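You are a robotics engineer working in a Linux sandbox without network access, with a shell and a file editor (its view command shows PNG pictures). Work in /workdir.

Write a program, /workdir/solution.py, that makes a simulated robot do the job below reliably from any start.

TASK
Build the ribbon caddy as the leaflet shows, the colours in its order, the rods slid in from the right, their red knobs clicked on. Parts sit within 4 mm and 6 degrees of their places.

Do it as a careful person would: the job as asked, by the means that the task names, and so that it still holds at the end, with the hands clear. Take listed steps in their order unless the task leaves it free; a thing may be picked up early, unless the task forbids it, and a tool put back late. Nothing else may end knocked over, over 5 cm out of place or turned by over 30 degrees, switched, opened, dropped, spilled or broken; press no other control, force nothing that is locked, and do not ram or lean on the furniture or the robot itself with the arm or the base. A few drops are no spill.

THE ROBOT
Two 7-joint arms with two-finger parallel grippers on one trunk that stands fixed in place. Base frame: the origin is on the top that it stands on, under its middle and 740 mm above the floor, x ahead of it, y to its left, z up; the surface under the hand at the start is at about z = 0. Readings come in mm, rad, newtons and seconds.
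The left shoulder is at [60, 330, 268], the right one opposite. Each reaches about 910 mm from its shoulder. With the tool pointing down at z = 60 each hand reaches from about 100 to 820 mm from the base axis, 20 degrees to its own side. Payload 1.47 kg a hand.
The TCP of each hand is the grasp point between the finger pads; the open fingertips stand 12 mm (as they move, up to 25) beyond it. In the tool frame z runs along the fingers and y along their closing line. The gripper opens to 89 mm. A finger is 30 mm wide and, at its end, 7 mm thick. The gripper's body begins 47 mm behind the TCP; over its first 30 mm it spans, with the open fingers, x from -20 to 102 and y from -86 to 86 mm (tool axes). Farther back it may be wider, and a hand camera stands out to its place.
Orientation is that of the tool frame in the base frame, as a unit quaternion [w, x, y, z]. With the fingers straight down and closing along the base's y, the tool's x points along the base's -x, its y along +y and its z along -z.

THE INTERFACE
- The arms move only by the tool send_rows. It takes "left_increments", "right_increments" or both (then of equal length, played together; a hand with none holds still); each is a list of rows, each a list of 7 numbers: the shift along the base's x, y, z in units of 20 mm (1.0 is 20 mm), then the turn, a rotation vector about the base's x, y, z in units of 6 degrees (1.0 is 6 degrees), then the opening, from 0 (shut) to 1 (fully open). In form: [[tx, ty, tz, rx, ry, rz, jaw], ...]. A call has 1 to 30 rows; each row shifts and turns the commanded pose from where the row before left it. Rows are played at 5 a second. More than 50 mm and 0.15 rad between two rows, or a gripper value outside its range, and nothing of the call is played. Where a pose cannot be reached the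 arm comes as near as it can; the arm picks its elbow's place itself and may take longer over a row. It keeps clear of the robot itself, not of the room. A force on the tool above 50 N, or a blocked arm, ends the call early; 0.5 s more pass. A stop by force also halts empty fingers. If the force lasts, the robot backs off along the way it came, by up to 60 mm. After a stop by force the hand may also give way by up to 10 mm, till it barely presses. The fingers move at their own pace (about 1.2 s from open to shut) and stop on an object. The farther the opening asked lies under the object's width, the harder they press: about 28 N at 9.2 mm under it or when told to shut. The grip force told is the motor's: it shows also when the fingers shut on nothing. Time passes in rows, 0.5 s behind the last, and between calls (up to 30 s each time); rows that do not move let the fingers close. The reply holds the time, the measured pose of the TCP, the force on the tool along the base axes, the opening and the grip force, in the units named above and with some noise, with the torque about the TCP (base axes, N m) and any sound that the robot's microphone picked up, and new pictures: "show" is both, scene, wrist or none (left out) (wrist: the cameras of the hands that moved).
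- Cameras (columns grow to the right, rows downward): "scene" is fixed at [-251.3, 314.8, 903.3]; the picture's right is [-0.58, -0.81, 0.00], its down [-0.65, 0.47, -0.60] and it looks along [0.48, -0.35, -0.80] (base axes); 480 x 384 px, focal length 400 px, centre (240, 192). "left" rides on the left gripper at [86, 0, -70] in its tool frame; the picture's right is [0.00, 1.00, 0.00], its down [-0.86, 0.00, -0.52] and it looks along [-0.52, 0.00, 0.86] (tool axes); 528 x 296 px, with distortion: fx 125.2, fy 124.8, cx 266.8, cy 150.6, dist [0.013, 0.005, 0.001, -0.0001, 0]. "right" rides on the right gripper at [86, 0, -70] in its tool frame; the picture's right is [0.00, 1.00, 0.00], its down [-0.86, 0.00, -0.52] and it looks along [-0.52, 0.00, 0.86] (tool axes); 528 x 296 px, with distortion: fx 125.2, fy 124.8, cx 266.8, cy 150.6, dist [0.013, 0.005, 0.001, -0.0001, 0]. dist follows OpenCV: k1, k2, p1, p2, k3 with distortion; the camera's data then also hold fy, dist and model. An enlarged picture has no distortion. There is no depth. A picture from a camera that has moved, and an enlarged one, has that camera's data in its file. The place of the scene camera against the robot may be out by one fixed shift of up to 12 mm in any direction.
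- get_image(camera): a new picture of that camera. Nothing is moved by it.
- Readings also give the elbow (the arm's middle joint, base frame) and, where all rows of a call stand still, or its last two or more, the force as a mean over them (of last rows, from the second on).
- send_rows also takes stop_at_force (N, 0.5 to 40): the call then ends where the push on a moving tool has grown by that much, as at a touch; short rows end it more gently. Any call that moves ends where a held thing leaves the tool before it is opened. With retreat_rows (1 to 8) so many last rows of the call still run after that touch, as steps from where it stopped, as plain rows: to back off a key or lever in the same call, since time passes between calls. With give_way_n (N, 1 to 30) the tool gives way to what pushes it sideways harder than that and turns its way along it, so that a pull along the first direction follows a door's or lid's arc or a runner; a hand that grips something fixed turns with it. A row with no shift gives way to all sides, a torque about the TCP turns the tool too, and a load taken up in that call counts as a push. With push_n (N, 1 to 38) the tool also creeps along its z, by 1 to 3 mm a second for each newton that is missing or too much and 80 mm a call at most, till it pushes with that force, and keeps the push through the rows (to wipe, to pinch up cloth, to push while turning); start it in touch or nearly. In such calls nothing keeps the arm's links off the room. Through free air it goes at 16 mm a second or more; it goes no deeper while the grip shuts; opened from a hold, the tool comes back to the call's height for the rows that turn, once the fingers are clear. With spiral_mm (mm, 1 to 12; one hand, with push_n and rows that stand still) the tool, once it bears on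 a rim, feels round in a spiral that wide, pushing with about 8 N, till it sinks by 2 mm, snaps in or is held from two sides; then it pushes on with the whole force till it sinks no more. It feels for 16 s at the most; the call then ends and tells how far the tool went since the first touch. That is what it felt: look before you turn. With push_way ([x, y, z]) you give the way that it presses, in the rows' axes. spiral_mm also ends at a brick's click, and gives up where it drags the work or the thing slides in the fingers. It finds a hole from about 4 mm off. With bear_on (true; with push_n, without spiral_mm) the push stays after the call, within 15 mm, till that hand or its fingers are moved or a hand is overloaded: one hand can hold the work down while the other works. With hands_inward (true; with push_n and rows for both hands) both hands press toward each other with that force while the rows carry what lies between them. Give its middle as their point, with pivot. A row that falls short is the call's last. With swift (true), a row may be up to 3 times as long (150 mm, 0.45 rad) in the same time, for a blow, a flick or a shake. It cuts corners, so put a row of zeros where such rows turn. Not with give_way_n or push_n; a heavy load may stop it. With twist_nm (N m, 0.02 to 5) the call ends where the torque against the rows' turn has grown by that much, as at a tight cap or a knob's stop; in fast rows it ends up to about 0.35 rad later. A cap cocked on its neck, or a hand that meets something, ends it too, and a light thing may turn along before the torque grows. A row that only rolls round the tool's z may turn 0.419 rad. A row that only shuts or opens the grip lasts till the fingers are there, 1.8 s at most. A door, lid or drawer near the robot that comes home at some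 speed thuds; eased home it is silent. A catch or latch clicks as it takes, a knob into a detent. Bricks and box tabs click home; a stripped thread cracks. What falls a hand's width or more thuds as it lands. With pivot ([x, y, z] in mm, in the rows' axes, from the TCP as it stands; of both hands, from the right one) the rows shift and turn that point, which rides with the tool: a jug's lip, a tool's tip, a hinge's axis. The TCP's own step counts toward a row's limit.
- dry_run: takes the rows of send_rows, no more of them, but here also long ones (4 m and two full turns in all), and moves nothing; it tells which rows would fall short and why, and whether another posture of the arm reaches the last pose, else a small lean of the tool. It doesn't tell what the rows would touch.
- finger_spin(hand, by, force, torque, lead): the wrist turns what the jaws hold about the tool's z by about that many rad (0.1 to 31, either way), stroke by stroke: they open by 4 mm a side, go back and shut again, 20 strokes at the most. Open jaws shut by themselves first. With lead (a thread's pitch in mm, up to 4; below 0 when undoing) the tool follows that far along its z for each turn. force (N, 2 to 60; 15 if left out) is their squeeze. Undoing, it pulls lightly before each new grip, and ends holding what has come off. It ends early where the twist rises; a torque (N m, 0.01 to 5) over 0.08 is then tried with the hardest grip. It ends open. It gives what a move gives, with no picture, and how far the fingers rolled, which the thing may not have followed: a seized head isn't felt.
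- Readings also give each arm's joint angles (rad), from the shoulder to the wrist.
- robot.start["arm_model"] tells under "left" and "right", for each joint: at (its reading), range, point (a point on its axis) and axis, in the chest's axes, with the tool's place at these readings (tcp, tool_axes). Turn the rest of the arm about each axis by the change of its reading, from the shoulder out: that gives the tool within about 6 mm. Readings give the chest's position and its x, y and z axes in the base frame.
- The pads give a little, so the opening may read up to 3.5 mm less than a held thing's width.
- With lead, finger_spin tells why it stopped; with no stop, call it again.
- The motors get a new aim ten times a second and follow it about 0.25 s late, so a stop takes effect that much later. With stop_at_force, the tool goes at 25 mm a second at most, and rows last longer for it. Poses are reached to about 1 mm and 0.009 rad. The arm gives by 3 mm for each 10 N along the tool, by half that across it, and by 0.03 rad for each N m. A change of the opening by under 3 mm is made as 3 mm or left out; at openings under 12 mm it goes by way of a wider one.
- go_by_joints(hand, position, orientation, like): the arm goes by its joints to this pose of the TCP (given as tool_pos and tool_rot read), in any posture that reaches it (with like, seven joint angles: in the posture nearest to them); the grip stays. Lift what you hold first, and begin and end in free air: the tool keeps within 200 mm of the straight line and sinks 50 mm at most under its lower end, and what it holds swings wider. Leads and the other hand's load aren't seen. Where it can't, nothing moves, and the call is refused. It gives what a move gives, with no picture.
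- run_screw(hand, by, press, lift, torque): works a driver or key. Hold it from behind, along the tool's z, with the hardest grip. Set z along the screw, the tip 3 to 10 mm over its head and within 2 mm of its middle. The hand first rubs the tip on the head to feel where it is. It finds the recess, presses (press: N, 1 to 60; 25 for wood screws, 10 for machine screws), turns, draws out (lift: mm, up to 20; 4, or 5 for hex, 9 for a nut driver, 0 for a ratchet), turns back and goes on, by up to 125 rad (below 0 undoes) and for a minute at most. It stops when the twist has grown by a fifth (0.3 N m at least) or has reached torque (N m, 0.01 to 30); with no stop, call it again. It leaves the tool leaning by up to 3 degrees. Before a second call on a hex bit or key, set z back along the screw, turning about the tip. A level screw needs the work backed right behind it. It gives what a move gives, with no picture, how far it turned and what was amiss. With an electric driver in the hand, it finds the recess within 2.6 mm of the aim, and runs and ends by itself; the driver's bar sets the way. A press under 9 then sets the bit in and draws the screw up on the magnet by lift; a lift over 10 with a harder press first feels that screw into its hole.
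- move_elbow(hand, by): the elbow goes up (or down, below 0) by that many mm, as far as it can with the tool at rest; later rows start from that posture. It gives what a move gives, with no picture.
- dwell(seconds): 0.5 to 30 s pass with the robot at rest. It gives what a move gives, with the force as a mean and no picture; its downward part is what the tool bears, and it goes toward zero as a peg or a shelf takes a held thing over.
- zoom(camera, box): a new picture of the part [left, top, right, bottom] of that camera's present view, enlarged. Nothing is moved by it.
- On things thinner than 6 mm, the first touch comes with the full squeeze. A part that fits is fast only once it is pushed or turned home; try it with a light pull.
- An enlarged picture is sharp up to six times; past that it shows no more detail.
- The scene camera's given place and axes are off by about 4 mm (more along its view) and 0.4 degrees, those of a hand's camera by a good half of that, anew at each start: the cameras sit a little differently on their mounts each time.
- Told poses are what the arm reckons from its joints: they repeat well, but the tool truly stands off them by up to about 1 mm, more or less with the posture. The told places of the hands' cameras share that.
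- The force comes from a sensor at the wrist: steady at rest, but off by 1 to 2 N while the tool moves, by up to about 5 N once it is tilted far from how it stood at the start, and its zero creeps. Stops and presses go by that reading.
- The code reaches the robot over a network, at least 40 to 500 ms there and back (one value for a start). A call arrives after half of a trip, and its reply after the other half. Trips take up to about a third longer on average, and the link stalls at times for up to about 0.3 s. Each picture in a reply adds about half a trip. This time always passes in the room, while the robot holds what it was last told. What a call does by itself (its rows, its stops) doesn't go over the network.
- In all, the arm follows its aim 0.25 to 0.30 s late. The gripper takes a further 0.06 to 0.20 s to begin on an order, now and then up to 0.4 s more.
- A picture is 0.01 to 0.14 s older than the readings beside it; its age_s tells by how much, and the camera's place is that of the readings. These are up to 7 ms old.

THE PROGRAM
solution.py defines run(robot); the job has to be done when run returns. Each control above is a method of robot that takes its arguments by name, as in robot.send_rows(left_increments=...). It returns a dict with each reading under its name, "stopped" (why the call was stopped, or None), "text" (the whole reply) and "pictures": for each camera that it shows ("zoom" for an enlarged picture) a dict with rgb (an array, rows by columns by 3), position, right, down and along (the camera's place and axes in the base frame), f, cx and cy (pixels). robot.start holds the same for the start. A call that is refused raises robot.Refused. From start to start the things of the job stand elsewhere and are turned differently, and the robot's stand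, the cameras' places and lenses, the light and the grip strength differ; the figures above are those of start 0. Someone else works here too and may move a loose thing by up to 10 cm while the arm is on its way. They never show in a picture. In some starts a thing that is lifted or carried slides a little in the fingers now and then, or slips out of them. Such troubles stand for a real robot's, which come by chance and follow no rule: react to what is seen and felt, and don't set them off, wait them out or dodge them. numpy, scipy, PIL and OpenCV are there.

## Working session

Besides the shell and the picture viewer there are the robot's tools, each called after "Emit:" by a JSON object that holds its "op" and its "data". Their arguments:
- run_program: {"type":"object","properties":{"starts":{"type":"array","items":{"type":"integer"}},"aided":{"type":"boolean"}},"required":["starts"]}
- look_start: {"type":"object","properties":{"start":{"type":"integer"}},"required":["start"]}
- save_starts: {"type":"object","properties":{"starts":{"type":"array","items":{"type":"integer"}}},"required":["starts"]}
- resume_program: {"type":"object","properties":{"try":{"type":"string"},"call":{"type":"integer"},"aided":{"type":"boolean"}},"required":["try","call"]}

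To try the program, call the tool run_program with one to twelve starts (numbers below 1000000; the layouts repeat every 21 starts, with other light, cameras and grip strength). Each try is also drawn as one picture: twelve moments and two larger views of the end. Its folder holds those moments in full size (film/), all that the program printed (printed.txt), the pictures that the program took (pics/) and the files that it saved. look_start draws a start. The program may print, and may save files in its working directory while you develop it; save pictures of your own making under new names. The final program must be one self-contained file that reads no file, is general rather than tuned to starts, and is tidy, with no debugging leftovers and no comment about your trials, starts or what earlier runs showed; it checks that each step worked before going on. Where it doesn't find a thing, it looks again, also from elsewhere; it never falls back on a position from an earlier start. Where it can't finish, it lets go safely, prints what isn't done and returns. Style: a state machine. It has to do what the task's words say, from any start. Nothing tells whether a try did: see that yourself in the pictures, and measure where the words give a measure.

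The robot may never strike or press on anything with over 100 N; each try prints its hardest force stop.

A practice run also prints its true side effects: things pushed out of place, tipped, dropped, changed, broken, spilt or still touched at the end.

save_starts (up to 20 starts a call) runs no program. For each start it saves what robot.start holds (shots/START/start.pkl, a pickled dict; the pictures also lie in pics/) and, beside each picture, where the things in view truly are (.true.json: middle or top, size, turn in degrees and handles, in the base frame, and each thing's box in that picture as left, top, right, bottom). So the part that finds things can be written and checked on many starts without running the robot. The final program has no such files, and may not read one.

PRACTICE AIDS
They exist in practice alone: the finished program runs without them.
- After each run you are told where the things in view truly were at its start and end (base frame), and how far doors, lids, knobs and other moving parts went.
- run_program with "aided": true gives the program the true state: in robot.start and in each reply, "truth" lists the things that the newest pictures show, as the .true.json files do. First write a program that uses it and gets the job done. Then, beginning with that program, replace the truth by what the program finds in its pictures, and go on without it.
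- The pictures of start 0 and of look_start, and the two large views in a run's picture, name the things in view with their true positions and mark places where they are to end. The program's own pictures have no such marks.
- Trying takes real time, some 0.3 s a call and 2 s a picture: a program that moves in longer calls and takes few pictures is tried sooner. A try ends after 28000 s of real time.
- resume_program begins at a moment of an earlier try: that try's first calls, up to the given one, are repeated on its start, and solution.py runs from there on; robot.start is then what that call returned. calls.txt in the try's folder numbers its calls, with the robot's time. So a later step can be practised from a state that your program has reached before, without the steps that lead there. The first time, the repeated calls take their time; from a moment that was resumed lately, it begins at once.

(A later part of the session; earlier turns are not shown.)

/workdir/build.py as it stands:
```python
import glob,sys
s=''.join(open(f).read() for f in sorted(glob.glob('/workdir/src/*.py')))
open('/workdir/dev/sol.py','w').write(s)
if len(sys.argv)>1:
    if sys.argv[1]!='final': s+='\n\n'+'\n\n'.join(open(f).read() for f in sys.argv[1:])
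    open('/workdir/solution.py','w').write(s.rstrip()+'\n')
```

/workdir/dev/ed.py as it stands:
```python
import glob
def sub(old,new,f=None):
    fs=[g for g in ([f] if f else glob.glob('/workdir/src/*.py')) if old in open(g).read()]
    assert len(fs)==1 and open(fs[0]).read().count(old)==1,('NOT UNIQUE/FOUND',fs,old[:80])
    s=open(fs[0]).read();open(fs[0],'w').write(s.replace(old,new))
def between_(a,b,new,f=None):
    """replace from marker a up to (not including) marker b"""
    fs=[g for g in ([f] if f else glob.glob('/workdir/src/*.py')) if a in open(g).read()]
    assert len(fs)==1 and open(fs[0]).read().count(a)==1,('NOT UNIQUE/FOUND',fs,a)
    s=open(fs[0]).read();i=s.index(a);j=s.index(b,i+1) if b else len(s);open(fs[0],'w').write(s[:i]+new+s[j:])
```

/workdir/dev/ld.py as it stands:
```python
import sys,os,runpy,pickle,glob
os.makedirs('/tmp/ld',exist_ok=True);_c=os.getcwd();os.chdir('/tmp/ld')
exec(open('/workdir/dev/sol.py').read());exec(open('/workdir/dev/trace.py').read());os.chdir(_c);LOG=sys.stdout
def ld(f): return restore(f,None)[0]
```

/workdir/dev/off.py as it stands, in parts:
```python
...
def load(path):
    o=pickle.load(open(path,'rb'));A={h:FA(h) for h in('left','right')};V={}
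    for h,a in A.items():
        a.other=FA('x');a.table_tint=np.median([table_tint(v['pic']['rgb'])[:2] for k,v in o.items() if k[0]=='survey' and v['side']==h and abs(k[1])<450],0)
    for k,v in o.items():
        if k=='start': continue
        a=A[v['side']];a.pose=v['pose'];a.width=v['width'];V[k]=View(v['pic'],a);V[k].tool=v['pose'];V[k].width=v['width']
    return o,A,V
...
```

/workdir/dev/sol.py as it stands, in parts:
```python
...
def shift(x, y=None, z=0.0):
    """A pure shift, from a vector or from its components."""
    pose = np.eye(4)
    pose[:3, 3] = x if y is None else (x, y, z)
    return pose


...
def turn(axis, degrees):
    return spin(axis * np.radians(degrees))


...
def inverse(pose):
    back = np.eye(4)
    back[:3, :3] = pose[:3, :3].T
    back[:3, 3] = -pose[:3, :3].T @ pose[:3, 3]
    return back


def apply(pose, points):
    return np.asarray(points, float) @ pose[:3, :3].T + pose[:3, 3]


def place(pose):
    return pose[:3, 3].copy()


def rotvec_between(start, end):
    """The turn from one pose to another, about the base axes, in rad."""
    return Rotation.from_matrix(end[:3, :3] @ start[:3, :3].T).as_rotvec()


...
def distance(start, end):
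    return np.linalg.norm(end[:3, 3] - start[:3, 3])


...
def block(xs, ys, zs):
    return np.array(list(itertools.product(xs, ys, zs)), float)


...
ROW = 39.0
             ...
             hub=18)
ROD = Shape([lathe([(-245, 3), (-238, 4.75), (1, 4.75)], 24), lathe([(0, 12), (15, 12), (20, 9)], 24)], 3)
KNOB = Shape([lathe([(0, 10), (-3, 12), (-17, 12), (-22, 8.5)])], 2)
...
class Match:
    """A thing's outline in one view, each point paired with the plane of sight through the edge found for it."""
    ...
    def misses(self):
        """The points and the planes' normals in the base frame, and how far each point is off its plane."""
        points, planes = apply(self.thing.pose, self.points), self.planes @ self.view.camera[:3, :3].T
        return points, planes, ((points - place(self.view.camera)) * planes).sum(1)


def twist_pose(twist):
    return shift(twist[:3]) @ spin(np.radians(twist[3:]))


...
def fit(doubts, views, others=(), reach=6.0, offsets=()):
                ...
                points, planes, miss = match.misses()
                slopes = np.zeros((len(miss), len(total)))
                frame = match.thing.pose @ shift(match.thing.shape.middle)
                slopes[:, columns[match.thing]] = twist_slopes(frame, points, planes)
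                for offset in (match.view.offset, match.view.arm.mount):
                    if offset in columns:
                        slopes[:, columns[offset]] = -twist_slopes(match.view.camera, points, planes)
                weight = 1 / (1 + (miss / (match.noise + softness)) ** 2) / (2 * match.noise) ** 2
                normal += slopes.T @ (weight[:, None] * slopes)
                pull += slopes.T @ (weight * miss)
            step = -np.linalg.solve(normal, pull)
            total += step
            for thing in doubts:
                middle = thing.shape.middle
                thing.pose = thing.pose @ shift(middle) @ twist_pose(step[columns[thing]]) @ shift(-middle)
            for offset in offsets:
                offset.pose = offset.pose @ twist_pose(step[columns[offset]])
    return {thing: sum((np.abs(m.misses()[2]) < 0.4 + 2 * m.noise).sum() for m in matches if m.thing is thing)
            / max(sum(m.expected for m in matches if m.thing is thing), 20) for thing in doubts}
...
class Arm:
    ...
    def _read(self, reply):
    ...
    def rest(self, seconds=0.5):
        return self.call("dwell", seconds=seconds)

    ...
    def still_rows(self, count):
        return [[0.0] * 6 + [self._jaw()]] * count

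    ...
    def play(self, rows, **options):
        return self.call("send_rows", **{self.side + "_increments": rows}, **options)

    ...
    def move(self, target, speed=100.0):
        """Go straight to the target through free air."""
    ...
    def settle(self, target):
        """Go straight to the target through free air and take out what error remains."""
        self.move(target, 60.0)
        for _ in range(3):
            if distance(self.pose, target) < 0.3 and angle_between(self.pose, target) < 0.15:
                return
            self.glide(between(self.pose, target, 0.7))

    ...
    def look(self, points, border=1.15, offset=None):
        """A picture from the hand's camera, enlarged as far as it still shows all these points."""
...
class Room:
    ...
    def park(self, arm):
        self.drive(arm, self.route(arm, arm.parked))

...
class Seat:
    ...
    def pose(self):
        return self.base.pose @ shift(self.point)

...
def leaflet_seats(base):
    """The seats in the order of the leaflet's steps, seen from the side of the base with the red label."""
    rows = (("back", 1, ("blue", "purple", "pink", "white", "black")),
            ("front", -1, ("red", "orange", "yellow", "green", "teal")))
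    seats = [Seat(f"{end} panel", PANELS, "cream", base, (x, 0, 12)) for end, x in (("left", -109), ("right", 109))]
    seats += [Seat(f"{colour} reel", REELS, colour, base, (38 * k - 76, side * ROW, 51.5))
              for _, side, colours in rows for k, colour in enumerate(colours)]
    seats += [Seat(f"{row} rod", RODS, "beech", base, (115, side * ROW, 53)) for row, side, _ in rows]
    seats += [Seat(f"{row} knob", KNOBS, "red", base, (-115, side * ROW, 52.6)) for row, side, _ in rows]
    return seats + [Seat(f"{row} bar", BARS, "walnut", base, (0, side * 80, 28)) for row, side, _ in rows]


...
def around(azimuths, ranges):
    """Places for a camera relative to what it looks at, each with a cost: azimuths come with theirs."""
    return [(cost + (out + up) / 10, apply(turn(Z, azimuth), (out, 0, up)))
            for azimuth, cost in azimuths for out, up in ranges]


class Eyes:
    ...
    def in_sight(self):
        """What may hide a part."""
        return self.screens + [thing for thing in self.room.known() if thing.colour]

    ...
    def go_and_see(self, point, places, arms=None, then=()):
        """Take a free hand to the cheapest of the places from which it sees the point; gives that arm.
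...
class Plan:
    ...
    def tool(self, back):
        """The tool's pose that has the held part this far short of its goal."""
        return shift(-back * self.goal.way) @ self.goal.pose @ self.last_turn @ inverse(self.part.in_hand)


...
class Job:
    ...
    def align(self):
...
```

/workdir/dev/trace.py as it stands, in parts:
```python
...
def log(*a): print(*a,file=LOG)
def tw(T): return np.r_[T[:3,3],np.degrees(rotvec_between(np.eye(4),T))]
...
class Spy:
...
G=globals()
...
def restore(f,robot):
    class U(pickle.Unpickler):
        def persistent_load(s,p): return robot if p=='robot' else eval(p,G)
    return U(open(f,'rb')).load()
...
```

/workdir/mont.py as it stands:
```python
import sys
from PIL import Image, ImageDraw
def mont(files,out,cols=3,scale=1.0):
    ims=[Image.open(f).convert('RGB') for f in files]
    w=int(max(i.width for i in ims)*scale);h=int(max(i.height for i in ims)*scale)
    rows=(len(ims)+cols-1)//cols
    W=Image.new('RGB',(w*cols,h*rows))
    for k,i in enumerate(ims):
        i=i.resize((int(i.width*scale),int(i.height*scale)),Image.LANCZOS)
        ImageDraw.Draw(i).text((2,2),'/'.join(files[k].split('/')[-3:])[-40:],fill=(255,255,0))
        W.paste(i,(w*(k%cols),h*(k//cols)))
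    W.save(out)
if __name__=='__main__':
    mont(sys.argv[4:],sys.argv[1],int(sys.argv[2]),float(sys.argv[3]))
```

```bash
cd /workdir && python3 - <<'EOF'
import json,glob
seen=set()
for f in glob.glob('shots/*/pics/*.true.json'):
    j=json.load(open(f))
    for t in (j if isinstance(j,list) else j.get('things',j)):
        k=(t['name'],str(t.get('size')))
        if k not in seen: seen.add(k);print({a:b for a,b in t.items() if a!='box'})
EOF
cat > /tmp/d.py <<'EOF'
exec(open('/workdir/dev/ld.py').read())
for f in sorted(glob.glob('/workdir/runs/01[24]_start*/s*FIND_PARTS.pkl')):
    job=ld(f);print(f[14:26],*[np.r_[a.told_mount[:3,:3]@place(a.mount.pose),tw(a.mount.pose)[3:]] for a in job.room.arms])
EOF
python3 /tmp/d.py; cat dev/collect.py
```

```text
{'name': 'caddy base', 'centre': [192.0, 129.0, 20.0], 'size': [266.0, 190.0, 40.0], 'yaw': -179.0, 'tilt': 0, 'foot_top_z': [0.0, 40.0]}
{'name': 'end panel', 'centre': [150.0, -57.0, 40.0], 'size': [188.0, 12.0, 68.0], 'yaw': 17.0, 'tilt': 0, 'foot_top_z': [6.0, 74.0]}
{'name': 'slotted bar', 'centre': [403.0, 300.0, 12.0], 'size': [256.0, 10.0, 24.0], 'yaw': -86.0, 'tilt': 0, 'foot_top_z': [0.0, 24.0]}
{'name': 'satin ribbon reel', 'centre': [330.0, 384.0, 31.0], 'size': [54.0, 54.0, 22.0], 'yaw': 173.0, 'tilt': 90, 'foot_top_z': [4.0, 58.0]}
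{'name': 'reel rod', 'centre': [394.0, -121.0, 17.0], 'size': [24.0, 24.0, 265.0], 'yaw': -167.0, 'tilt': 90, 'foot_top_z': [4.0, 30.0]}
{'name': 'end knob', 'centre': [151.0, -478.0, 11.0], 'size': [24.0, 24.0, 22.0], 'yaw': -57.0, 'tilt': 0, 'foot_top_z': [0.0, 22.0]}
012_start0/s [-1.18  0.49 -1.28 -0.1  -0.06 -0.03] [-1.36  0.41  1.88 -0.16  0.01 -0.05]
012_start1/s [ 1.4   0.51 -0.14 -0.06 -0.02  0.15] [-3.19  1.24  2.78 -0.11  0.09 -0.16]
012_start17/ [-0.43  1.11 -0.57  0.05  0.02 -0.01] [-0.83 -0.09  0.35 -0.11 -0.07 -0.05]
012_start2/s [ 0.19 -0.91  0.58 -0.03 -0.   -0.07] [ 0.69  0.46  1.59 -0.12 -0.01  0.06]
012_start3/s [ 2.09 -0.12 -4.45 -0.09  0.07  0.11] [ 3.    0.86 -3.12  0.03  0.13 -0.01]
012_start5/s [-0.9   0.51  1.05  0.04  0.12  0.2 ] [-1.87 -2.43 -0.1  -0.13 -0.   -0.1 ]
014_start0/s [-1.43  0.2  -1.3  -0.03 -0.03  0.02] [-1.53  0.62  1.78 -0.15 -0.   -0.03]
014_start1/s [ 1.78  0.71 -0.05 -0.09 -0.05  0.13] [-3.48  1.25  2.51 -0.1   0.08 -0.17]
014_start17/ [-0.45  1.27 -0.72  0.04 -0.02 -0.01] [-1.03 -0.6   0.23 -0.08  0.   -0.01]
014_start2/s [ 0.45 -0.57  0.62 -0.07 -0.05 -0.1 ] [ 0.76  0.06  1.41 -0.1   0.02  0.06]
014_start4/s [-1.05  1.33  1.1  -0.18  0.14 -0.03] [-1.04 -0.48  0.11 -0.02 -0.01  0.08]
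014_start6/s [ 1.53  0.79 -0.24  0.15  0.06  0.01] [ 0.02 -1.49 -0.87  0.02 -0.05  0.02]
014_start8/s [-0.49  0.65  2.01 -0.14  0.15 -0.11] [ 0.56  0.52 -0.55 -0.05 -0.07  0.12]
014_start9/s [-0.68  1.24  0.57 -0.09  0.34 -0.12] [ 0.65  1.89  0.95 -0.13 -0.06  0.19]
import pickle
def run(robot):
    np.set_printoptions(precision=2,suppress=True,linewidth=200)
    L,R=Arm(robot,'left'),Arm(robot,'right');L.other=R;R.other=L
    truth=robot.start['truth'];out={'start':robot.start}
    b=[t for t in truth if t['name']=='caddy base'][0];B=flat_pose(*b['centre'][:2],b['yaw'])
    def go(a,pose):
        q=next(a.kinematics.postures(pose));a.swing(q);a.rest()
    park={L:tool_down(230,600,360,90),R:tool_down(230,-600,360,-90)}
    go(L,park[L])
    corners=apply(B,[(x,y,20) for x in(-133,133) for y in(-95,95)])
    for a,ys,sg in((R,(-640,-420,-200),-1),(L,(680,460,240,20),1)):
        for y in ys:
            go(a,tool_down(310,y-sg*86,360,sg*90))
            out['survey',y]=a.look([(310,y+sg*115,0),(310,y-sg*348,0)],1.0).raw
        az=heading(place(B)-a.kinematics.shoulder)
        for k,rel in enumerate((135,45,-45,-135)):
            go(a,tool_down(*b['centre'][:2],230,az+sg*rel))
            out['cal',a.side,k]=a.look(corners,1.08).raw
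            if k in(1,3):
                for j,c in enumerate(corners): out['corner',a.side,k,j]=a.look(0.8*c+0.2*place(B)).raw
        T=tool_down(400,b['centre'][1],330,-sg*120)
        go(a,T)
        if a is L: out['leaflet']=a.look([(620,b['centre'][1]+y,z) for y in(-200,200) for z in(0,220)]).raw
        go(a,tool_down(b['centre'][0]+100,b['centre'][1],200,0))
        out['cal',a.side,4]=a.look(corners,1.08).raw
        for w in(89,40,12):
            a.set_opening(w)
            if w==89:
                for s in(-1,1): out['finger',a.side,w,s]=a.look(apply(a.pose,(0,s*48,2))).raw
            else: out['finger',a.side,w,0]=a.look(apply(a.pose,(0,0,14))).raw
        a.set_opening(89)
        T=a.pose.copy()
        for d in((0.3,0,0),(0.3,0.3,0),(0,0,-0.3),(10,0,0),(10,0,0),(0,0,0),(0,0,0)):
            a.glide(shift(d)@T); print(d,place(a.pose)-place(T),np.degrees(rotvec_between(T,a.pose)),a.force,file=open('steps.txt','a'))
        go(a,park[a])
    pickle.dump(out,open('out.pkl','wb'))
```

```bash
cd /workdir && cat > dev/x2.py <<'EOF'
def run(robot):
    robot=Spy(robot)
    job,state,CALLS[0]=restore('/workdir/runs/014_start4/s0440_SLIDE_ROD.pkl',robot)
    for a in job.room.arms: a._read(robot.start)
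    plan=job.plan;arm=plan.arm;room=job.room;L=room.left;part=plan.part;B=inverse(job.base.pose)
    def T(back,dy,dz,ty,tz):
        tip=back-130;zt=np.interp(tip,[-110,-101,-88],[52.5,51.7,50.0]);lev=max(109-tip,100)
        return job.base.pose@shift(109,39+dy,52.5+dz)@turn(Y,-np.degrees((52.5-zt)/lev)+tz)@turn(Z,ty)@shift(6+back,0,0)@plan.last_turn@inverse(plan.part.in_hand)
    def tr():
        r=robot.get_image(camera='left')
        log('    ',*[(t['name'][:6],apply(B,t['centre']).round(1).tolist(),t['tilt']) for t in r['truth'] if 60>apply(B,t['centre'])[1]>10])
    def F():
        arm.rest(2);return B[:3,:3]@arm.force,B[:3,:3]@arm.moment
    def path(a,b,o,f,step=4):
        bs=np.linspace(a,b,int(abs(a-b)/step)+2)[1:]
        for k in range(0,len(bs),28):
            rows=[];p=arm.pose
            for x in bs[k:k+28]:
                t=T(x,*o);rows.append([*((place(t)-place(p))/20),*(np.degrees(rotvec_between(p,t))/6),0]);p=t
            if arm.play(rows+arm.still_rows(2),stop_at_force=f)['stopped']: break
        return place(inverse(job.base.pose)@plan.part.pose)[0]-115
    p=apply(job.base.pose,(60,39,53))
    job.eyes.go_and_see(p,around([(a,abs(a)) for a in (0,10,-10,20,-20)],((190,80),(190,100),(170,130),(200,160))),[L],plan.put_postures)
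    o=(0,0,0,0);b=252;arm.settle(T(b,*o));out=[]
    for nb in (252,225,190,150,115,90,70,58):
        if nb!=252: b=path(b,nb,o,2.5)
        P=B@part.pose;log(nb,'head',place(P),'tip',apply(P,(-245,0,0)),*F());tr()
        vs=[L.look(apply(job.base.pose,block((x-45,x+45),(20,60),(40,70))),1.0) for x in(-40,60,165)]+[arm.look(apply(part.pose,block((-90,20),(-12,12),(-12,12))))]
        out.append((b,part.pose,arm.pose,vs))
        if nb==252: log(apply(B,place(vs[0].camera)))
        for v in vs:
            m=Match(v,part,job.eyes.in_sight(),3.5);pts,pl,miss=m.misses();pts=apply(B,pts);pl=pl@B[:3,:3].T;s=np.sign(pl[:,1]);miss=-miss*s;pl=pl*s[:,None]
            ax=apply(P,m.points*(1,0,0));side=np.sign(((pts-ax)*pl).sum(1));res=[]
            for x0 in range(-110,260,25):
                k=(pts[:,0]>=x0)&(pts[:,0]<x0+25)&(m.points[:,0]<-1)
                if (k&(side>0)).sum()>1 and (k&(side<0)).sum()>1: u,d=np.median(miss[k&(side>0)]),np.median(miss[k&(side<0)]);res.append('%d:%.2f(%.1f)'%(x0+12,(u+d)/2,9.5+u-d))
            if res: log('      ',v.arm.side,pl[m.points[:,0]<-1].mean(0),*res)
    P_=G['P'];P_(open('out.pkl','wb')).dump((job,out))
EOF
python3 build.py dev/trace.py dev/x2.py
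```

```text
(no output)
```

Emit:
{"op": "resume_program", "data": {"try": "014_start4", "call": 440, "aided": true}}

```text
start 4: the program ran to its end; ended at 948 s after 61 calls; force stops 0; side effects: rc rod0 is still touched; picture: runs/022_start4/film.png
truly, at the start (base frame, mm): caddy base middle [252.0, -131.0, 20.0], turned 89.0 degrees; end panel middle [260.0, -377.0, 40.0], turned -20.0 degrees; slotted bar middle [421.0, 198.0, 12.0], turned -94.0 degrees; end panel middle [243.0, -422.0, 40.0], turned -20.0 degrees; slotted bar middle [476.0, 133.0, 12.0], turned -82.0 degrees; satin ribbon reel middle [306.0, 204.0, 31.0], turned -180.0 degrees; satin ribbon reel middle [178.0, 140.0, 31.0], turned -179.0 degrees; satin ribbon reel middle [306.0, 116.0, 31.0], turned -180.0 degrees; satin ribbon reel middle [176.0, 228.0, 31.0], turned -179.0 degrees; satin ribbon reel middle [306.0, 292.0, 31.0], turned -180.0 degrees; satin ribbon reel middle [179.0, 96.0, 31.0], turned -179.0 degrees; satin ribbon reel middle [306.0, 160.0, 31.0], turned -180.0 degrees; satin ribbon reel middle [177.0, 184.0, 31.0], turned -179.0 degrees; satin ribbon reel middle [306.0, 248.0, 31.0], turned -180.0 degrees; satin ribbon reel middle [180.0, 52.0, 31.0], turned -179.0 degrees; reel rod middle [411.0, -345.0, 17.0], turned 176.0 degrees
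truly, at the end (base frame, mm): caddy base middle [246.0, -144.0, 20.0], turned -89.0 degrees; end panel middle [244.0, -35.0, 46.0], turned 0.0 degrees; slotted bar middle [421.0, 198.0, 12.0], turned -94.0 degrees; end panel middle [246.0, -253.0, 46.0], turned 1.0 degrees; slotted bar middle [476.0, 133.0, 12.0], turned -82.0 degrees; satin ribbon reel middle [206.0, -68.0, 51.0], turned -179.0 degrees; satin ribbon reel middle [206.0, -106.0, 51.0], turned 1.0 degrees; satin ribbon reel middle [207.0, -144.0, 51.0], turned -179.0 degrees; satin ribbon reel middle [207.0, -183.0, 51.0], turned -180.0 degrees; satin ribbon reel middle [207.0, -221.0, 51.0], turned 1.0 degrees; satin ribbon reel middle [284.0, -67.0, 51.0], turned -61.0 degrees; satin ribbon reel middle [283.0, -103.0, 53.0], turned -145.0 degrees; satin ribbon reel middle [284.0, -143.0, 51.0], turned 6.0 degrees; satin ribbon reel middle [285.0, -180.0, 51.0], turned 1.0 degrees; satin ribbon reel middle [285.0, -220.0, 51.0], turned 1.0 degrees; reel rod middle [284.0, -205.0, 53.0], turned -175.0 degrees
```

```bash
cd /workdir; grep -v taken runs/022_*/log.txt | sed "s/'satin ', //g; s/array//g" | cut -c1-230; python3 mont.py /tmp/m.png 2 1.5 $(ls runs/022_*/pics/*zoom.png | tail -8 | head -4)
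```

```text
252 head [366.85  38.97  59.56] tip [121.97  37.5   52.03] [0.6  0.19 0.2 ] [-0.02  0.07 -0.  ]
     ([-75.2, 39.9, 50.8], 90) ([-36.2, 39.6, 50.9], 90) ([0.8, 40.2, 50.9], 90) ([37.8, 39.9, 50.9], 90) ([76.8, 39.5, 50.9], 90) ('reel r', [254.8, 38.9, 53.9], 92)
[ 60.62 237.46 211.76]
225 head [339.84  39.5   58.03] tip [94.89 40.08 52.93] [0.  0.5 0.5] [-0.06 -0.02 -0.01]
     ([-75.2, 39.9, 50.8], 90) ([-36.2, 39.6, 50.9], 90) ([0.8, 40.2, 50.9], 90) ([37.8, 39.9, 50.9], 90) ([76.8, 39.5, 50.9], 90) ('reel r', [227.8, 40.1, 53.9], 91)
       left [ 0.62  0.33 -0.28] 102:-0.79(7.6)
       left [ 0.42  0.28 -0.25] 102:0.10(10.3)
       right [0. 1. 0.] 252:-0.00(10.0)
190 head [304.35  38.98  57.42] tip [59.48 39.58 49.54] [ 0.1  0.5 -0. ] [-0.07  0.   -0.  ]
     ([-75.2, 39.9, 50.8], 90) ([-36.2, 39.6, 50.9], 90) ([0.8, 40.2, 50.9], 90) ([37.8, 39.9, 50.9], 90) ([76.8, 39.5, 50.9], 90) ('reel r', [192.8, 39.4, 53.9], 91)
       left [-0.12  0.35 -0.44] 52:-0.97(10.8)
       left [ 0.02  0.63 -0.78] 102:-1.13(10.2)
       right [0.   1.   0.01] 227:0.03(9.9) 252:0.16(10.1)
150 head [265.63  39.18  56.21] tip [20.69 39.77 51.1 ] [0.3 0.4 0.2] [-0.06  0.04 -0.  ]
     ([-75.2, 39.9, 50.8], 90) ([-36.2, 39.6, 50.9], 90) ([0.8, 40.2, 50.9], 90) ([37.8, 39.9, 50.9], 90) ([76.8, 39.5, 50.9], 90) ('reel r', [153.8, 39.8, 52.9], 90)
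       left [ 0.    0.47 -0.61] 27:-0.09(11.0)
       left [ 0.02  0.63 -0.78] 102:0.10(10.0)
       right [0. 1. 0.] 177:0.03(9.9) 202:0.05(9.9) 227:0.23(10.1) 252:0.30(10.1)
115 head [229.99  39.76  54.52] tip [-14.93  38.3   48.37] [0.2 0.3 0.9] [-0.02  0.03 -0.01]
     ([-75.2, 39.9, 50.8], 90) ([-36.2, 39.6, 50.9], 90) ([0.8, 40.2, 50.9], 90) ([37.8, 39.9, 50.9], 90) ([76.8, 39.5, 50.9], 90) ('reel r', [118.8, 39.1, 51.9], 90)
       left [ 0.01  0.63 -0.78] 102:-0.53(10.0)
       right [-0.01  1.    0.01] 152:-0.05(10.1) 177:0.07(9.8) 202:0.12(10.0) 227:0.26(10.1)
90 head [204.33  39.56  55.17] tip [-40.65  40.15  52.49] [0.11 0.8  0.6 ] [-0.11  0.01 -0.  ]
     ([-75.2, 39.9, 50.8], 90) ([-36.2, 39.6, 50.9], 90) ([-0.2, 40.2, 50.9], 90) ([37.8, 39.9, 50.9], 90) ([76.8, 39.5, 50.9], 90) ('reel r', [92.8, 40.4, 52.9], 90)
       left [ 0.01  0.62 -0.78] 52:-0.91(7.3) 102:-0.54(6.9)
       left [ 0.01  0.63 -0.78] 102:1.02(10.0)
       right [0. 1. 0.] 127:-0.01(10.0) 152:0.11(9.8) 177:0.12(9.6) 202:0.30(10.0)
70 head [192.79  38.3   53.74] tip [-52.17  38.2   49.33] [0.41 1.   1.1 ] [-0.04  0.06 -0.06]
     ([-75.2, 39.9, 50.8], 90) ([-38.2, 39.6, 51.9], 90) ([0.8, 40.2, 50.9], 90) ([38.8, 39.9, 50.9], 90) ([76.8, 39.5, 50.9], 90) ('reel r', [81.8, 39.5, 51.9], 89)
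       left [ 0.01  0.62 -0.79] 52:-0.55(11.9)
       left [ 0.01  0.63 -0.78] 102:-0.35(10.1)
       right [-0.    1.    0.01] 127:0.21(10.3) 152:0.35(9.9) 177:0.31(9.6)
58 head [173.46  39.17  53.71] tip [-71.51  38.38  50.33] [0.3 0.2 1. ] [ 0.04 -0.01 -0.04]
     ([-76.2, 39.9, 50.8], 89) ([-41.2, 38.6, 52.9], 83) ([-1.2, 39.2, 50.9], 90) ([36.8, 39.9, 50.9], 90) ([76.8, 39.5, 50.9], 90) ('reel r', [61.8, 38.6, 52.9], 89)
       left [ 0.01  0.63 -0.78] 102:0.33(10.1)
       right [-0.    1.    0.02] 127:-0.23(9.9) 152:-0.22(9.7)
```

View /tmp/m.png

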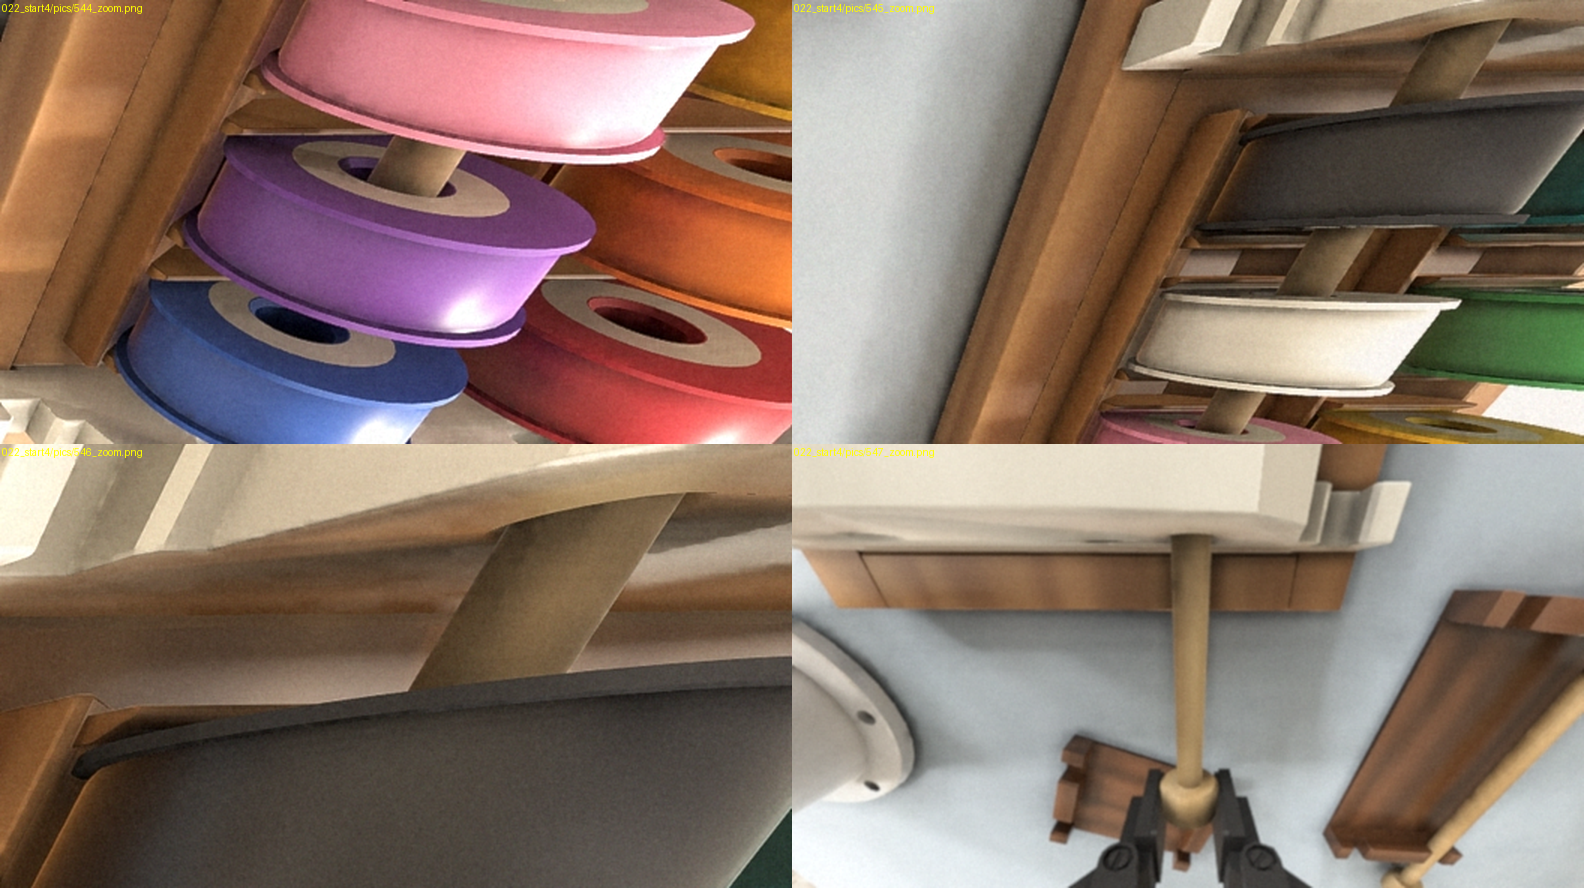

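```bash
cd /workdir && cat > /tmp/e.py <<'EOF'
exec(open('/workdir/dev/ed.py').read())
sub("(-238, 4.75), (1, 4.75)","(-238, 5), (1, 5)")
sub("side * ROW, 51.5))","side * ROW, 51))")
sub("(115, side * ROW, 53))","(115, side * ROW, 52.5))")
sub("(-115, side * ROW, 52.6))","(-115, side * ROW, 52.5))")
sub('''                normal += slopes.T @ (weight[:, None] * slopes)
                pull += slopes.T @ (weight * miss)
''','''                # Blur may swell or shrink a whole outline a little, which must not pass for a change of distance.
                swell, firmness = weight @ slopes, weight.sum() + 1 / SWELL ** 2
                normal += slopes.T @ (weight[:, None] * slopes) - np.outer(swell, swell) / firmness
                pull += slopes.T @ (weight * miss) - swell * (weight @ miss) / firmness
''')
sub('''def twist_pose(twist):''','''SWELL = 0.25


def twist_pose(twist):''')
EOF
python3 /tmp/e.py; cat > dev/x2.py <<'EOF'
def run(robot):
    robot=Spy(robot)
    job,state,CALLS[0]=restore('/workdir/runs/014_start4/s0428_ALIGN.pkl',robot)
    for a in job.room.arms: a._read(robot.start)
    for s,t in zip(job.seats,leaflet_seats(job.base)): s.point=t.point
    plan=job.plan;arm=plan.arm;room=job.room;L=room.left;part=plan.part
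    room.park(L);arm.move(shift(0,0,55)@plan.tool(262));P0=arm.pose.copy()
    for k in range(12):
        arm.play([[0,.2,0,0,0,0,0]]*4+arm.still_rows(2*(k>5)),stop_at_force=5);log(place(arm.pose)-place(P0)-(0,16*(k+1),0),np.degrees(rotvec_between(P0,arm.pose)))
    for k in range(3):
        arm.play(arm.still_rows(2));log('still',place(arm.pose)-place(P0)-(0,16*12,0),np.degrees(rotvec_between(P0,arm.pose)))
    arm.move(P0)
    def T(back,dy,dz,ty,tz):
        tip=back-130;zt=np.interp(tip,[-110,-101,-88],[52.5,51.7,50.0]);lev=max(109-tip,100)
        return job.base.pose@shift(109,39+dy,52.5+dz)@turn(Y,-np.degrees((52.5-zt)/lev)+tz)@turn(Z,ty)@shift(6+back,0,0)@plan.last_turn@inverse(plan.part.in_hand)
    def tr():
        r=robot.get_image(camera='left');B=inverse(job.base.pose)
        log('    ',*[(t['name'][:6],apply(B,t['centre']).round(1).tolist(),t['tilt']) for t in r['truth'] if 60>apply(B,t['centre'])[1]>-10])
    def path(a,b,o,f,step=4):
        bs=np.linspace(a,b,int(abs(a-b)/step)+2)[1:];p=arm.pose
        for k in range(0,len(bs),28):
            rows=[]
            for x in bs[k:k+28]:
                t=T(x,*o);rows.append([*((place(t)-place(p))/20),*(np.degrees(rotvec_between(p,t))/6),0]);p=t
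            if arm.play(rows+arm.still_rows(2),stop_at_force=f)['stopped']: break
        return place(inverse(job.base.pose)@plan.part.pose)[0]-115
    for o in ((0,0,0,0),(0,0.7,0,0),(0,1.4,0,0),(0,-.7,0,0),(1,0.5,0,0),(-1,0.5,0,0)):
        job.align()
        arm.settle(T(252,*o))
        b=path(252,-2,o,2.5);log(o,'reached',b);tr()
        for k in range(6):
            b=path(b,256,o,3)
            if b>250: break
            log('   stuck back',b)
        else: break
EOF
python3 build.py dev/trace.py dev/x2.py
```

```text
(no output)
```

Emit:
{"op": "resume_program", "data": {"try": "014_start4", "call": 440, "aided": true}}

```text
start 4: the program ran to its end; ended at 1013 s after 69 calls; force stops 0; side effects: rc rod0 is still touched; picture: runs/023_start4/film.png
truly, at the start (base frame, mm): caddy base middle [252.0, -131.0, 20.0], turned 89.0 degrees; end panel middle [260.0, -377.0, 40.0], turned -20.0 degrees; slotted bar middle [421.0, 198.0, 12.0], turned -94.0 degrees; end panel middle [243.0, -422.0, 40.0], turned -20.0 degrees; slotted bar middle [476.0, 133.0, 12.0], turned -82.0 degrees; satin ribbon reel middle [306.0, 204.0, 31.0], turned -180.0 degrees; satin ribbon reel middle [178.0, 140.0, 31.0], turned -179.0 degrees; satin ribbon reel middle [306.0, 116.0, 31.0], turned -180.0 degrees; satin ribbon reel middle [176.0, 228.0, 31.0], turned -179.0 degrees; satin ribbon reel middle [306.0, 292.0, 31.0], turned -180.0 degrees; satin ribbon reel middle [179.0, 96.0, 31.0], turned -179.0 degrees; satin ribbon reel middle [306.0, 160.0, 31.0], turned -180.0 degrees; satin ribbon reel middle [177.0, 184.0, 31.0], turned -179.0 degrees; satin ribbon reel middle [306.0, 248.0, 31.0], turned -180.0 degrees; satin ribbon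 reel middle [180.0, 52.0, 31.0], turned -179.0 degrees; reel rod middle [411.0, -345.0, 17.0], turned 176.0 degrees
truly, at the end (base frame, mm): caddy base middle [246.0, -153.0, 20.0], turned -91.0 degrees; end panel middle [247.0, -43.0, 46.0], turned -1.0 degrees; end panel middle [246.0, -264.0, 46.0], turned -1.0 degrees; slotted bar middle [476.0, 133.0, 12.0], turned -82.0 degrees; satin ribbon reel middle [208.0, -76.0, 51.0], turned 179.0 degrees; satin ribbon reel middle [207.0, -114.0, 51.0], turned -1.0 degrees; satin ribbon reel middle [207.0, -152.0, 51.0], turned 179.0 degrees; satin ribbon reel middle [207.0, -190.0, 51.0], turned 179.0 degrees; satin ribbon reel middle [206.0, -229.0, 51.0], turned 179.0 degrees; satin ribbon reel middle [286.0, -76.0, 51.0], turned -1.0 degrees; satin ribbon reel middle [285.0, -114.0, 51.0], turned 179.0 degrees; satin ribbon reel middle [285.0, -154.0, 51.0], turned -1.0 degrees; satin ribbon reel middle [285.0, -190.0, 51.0], turned -1.0 degrees; satin ribbon reel middle [284.0, -229.0, 51.0], turned -1.0 degrees; reel rod middle [285.0, -274.0, 53.0], turned 172.0 degrees; reel rod middle [466.0, -349.0, 17.0], turned 176.0 degrees
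```

```bash
cd /workdir; grep -v taken runs/023_*/log.txt | sed "s/'satin ', //g; s/array//g" | cut -c1-330
```

```text
[-0.1  0.4 -0.6] [0. 0. 0.]
[ 0.7  0.2 -0.4] [0. 0. 0.]
[0.1 0.3 0.3] [0. 0. 0.]
[ 0.5  0.3 -0.3] [ 0.16  0.   -0.  ]
[0.1 0.8 0.2] [0. 0. 0.]
[-0.2  0.3 -0.2] [0. 0. 0.]
[ 0.6  0.4 -0.7] [0. 0. 0.]
[ 0.5 -0.1 -0.5] [ 0.16  0.   -0.  ]
[ 0.8  0.1 -0.6] [ 0.16  0.   -0.  ]
[ 0.   0.6 -0.6] [0. 0. 0.]
[ 0.6  0.2 -0.5] [0. 0. 0.]
[ 0.4  0.2 -0.6] [ 0.16  0.   -0.  ]
still [ 0.4  0.2 -0.6] [ 0.16  0.   -0.  ]
still [ 0.4  0.1 -0.6] [ 0.16  0.   -0.  ]
still [ 0.4  0.1 -0.6] [ 0.16  0.   -0.  ]
   measure base 0.94 [-0.   -0.04  0.06  0.01  0.02  0.01] part 0.90 fill 0.78 [ 0.96 -1.04  1.1  -0.   -0.6  -0.25] rel [377.48  37.33  54.35] d [1, 2, 3]
(0, 0, 0, 0) reached 66.86917446977145
     ('caddy ', [0.4, 0.6, 20.0], 0) ('end pa', [-108.6, -0.4, 46.0], 0) ('end pa', [111.4, 0.6, 46.0], 3) ([-75.2, 39.3, 51.0], 90) ([-36.2, 39.0, 52.0], 91) ([1.8, 39.6, 51.0], 90) ([37.8, 39.3, 51.0], 90) ([76.8, 38.9, 51.0], 90) ('reel r', [68.8, 40.0, 53.0], 90)
   stuck back 118.53476946568179
   stuck back 119.69959830646548
   stuck back 131.24665855004724
   stuck back 132.28552024023475
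   stuck back 134.07089963960857
   measure base 0.77 [ 2.12  0.2  -0.01 -0.   -0.02 -0.31] part 0.93 fill 0.85 [-0.08  0.15 -0.69 -0.    0.25  0.15] rel [374.75  40.48  52.02] d [4, 5, 6]
(0, 0.7, 0, 0) reached 44.0936647624892
     ('caddy ', [1.3, 0.4, 20.0], 0) ('end pa', [-107.7, -0.2, 46.0], 0) ('end pa', [110.3, -0.0, 46.0], 0) ([-74.5, 39.7, 51.0], 90) ([-37.5, 39.5, 51.0], 90) ([2.5, 39.4, 51.0], 90) ([38.5, 39.2, 51.0], 90) ([77.5, 39.1, 51.0], 90) ('reel r', [46.5, 39.2, 52.0], 90)
   stuck back 49.89328979960487
   stuck back 54.093647789813076
   stuck back 61.52481117118555
   stuck back 71.21198621865733
   stuck back 124.5270786158967
   stuck back 126.11055915146346
```

```bash
cd /workdir && ls && wc -l src/*.py
```

```text
build.py
dev
mont.py
pics
runs
shots
solution.py
src
start0
   98 src/10_geom.py
  146 src/20_kin.py
  146 src/30_shapes.py
  245 src/40_view.py
   94 src/45_find.py
  159 src/50_arm.py
  121 src/55_room.py
   99 src/60_parts.py
  171 src/65_eyes.py
  127 src/70_plan.py
  222 src/80_job.py
 1628 total
```

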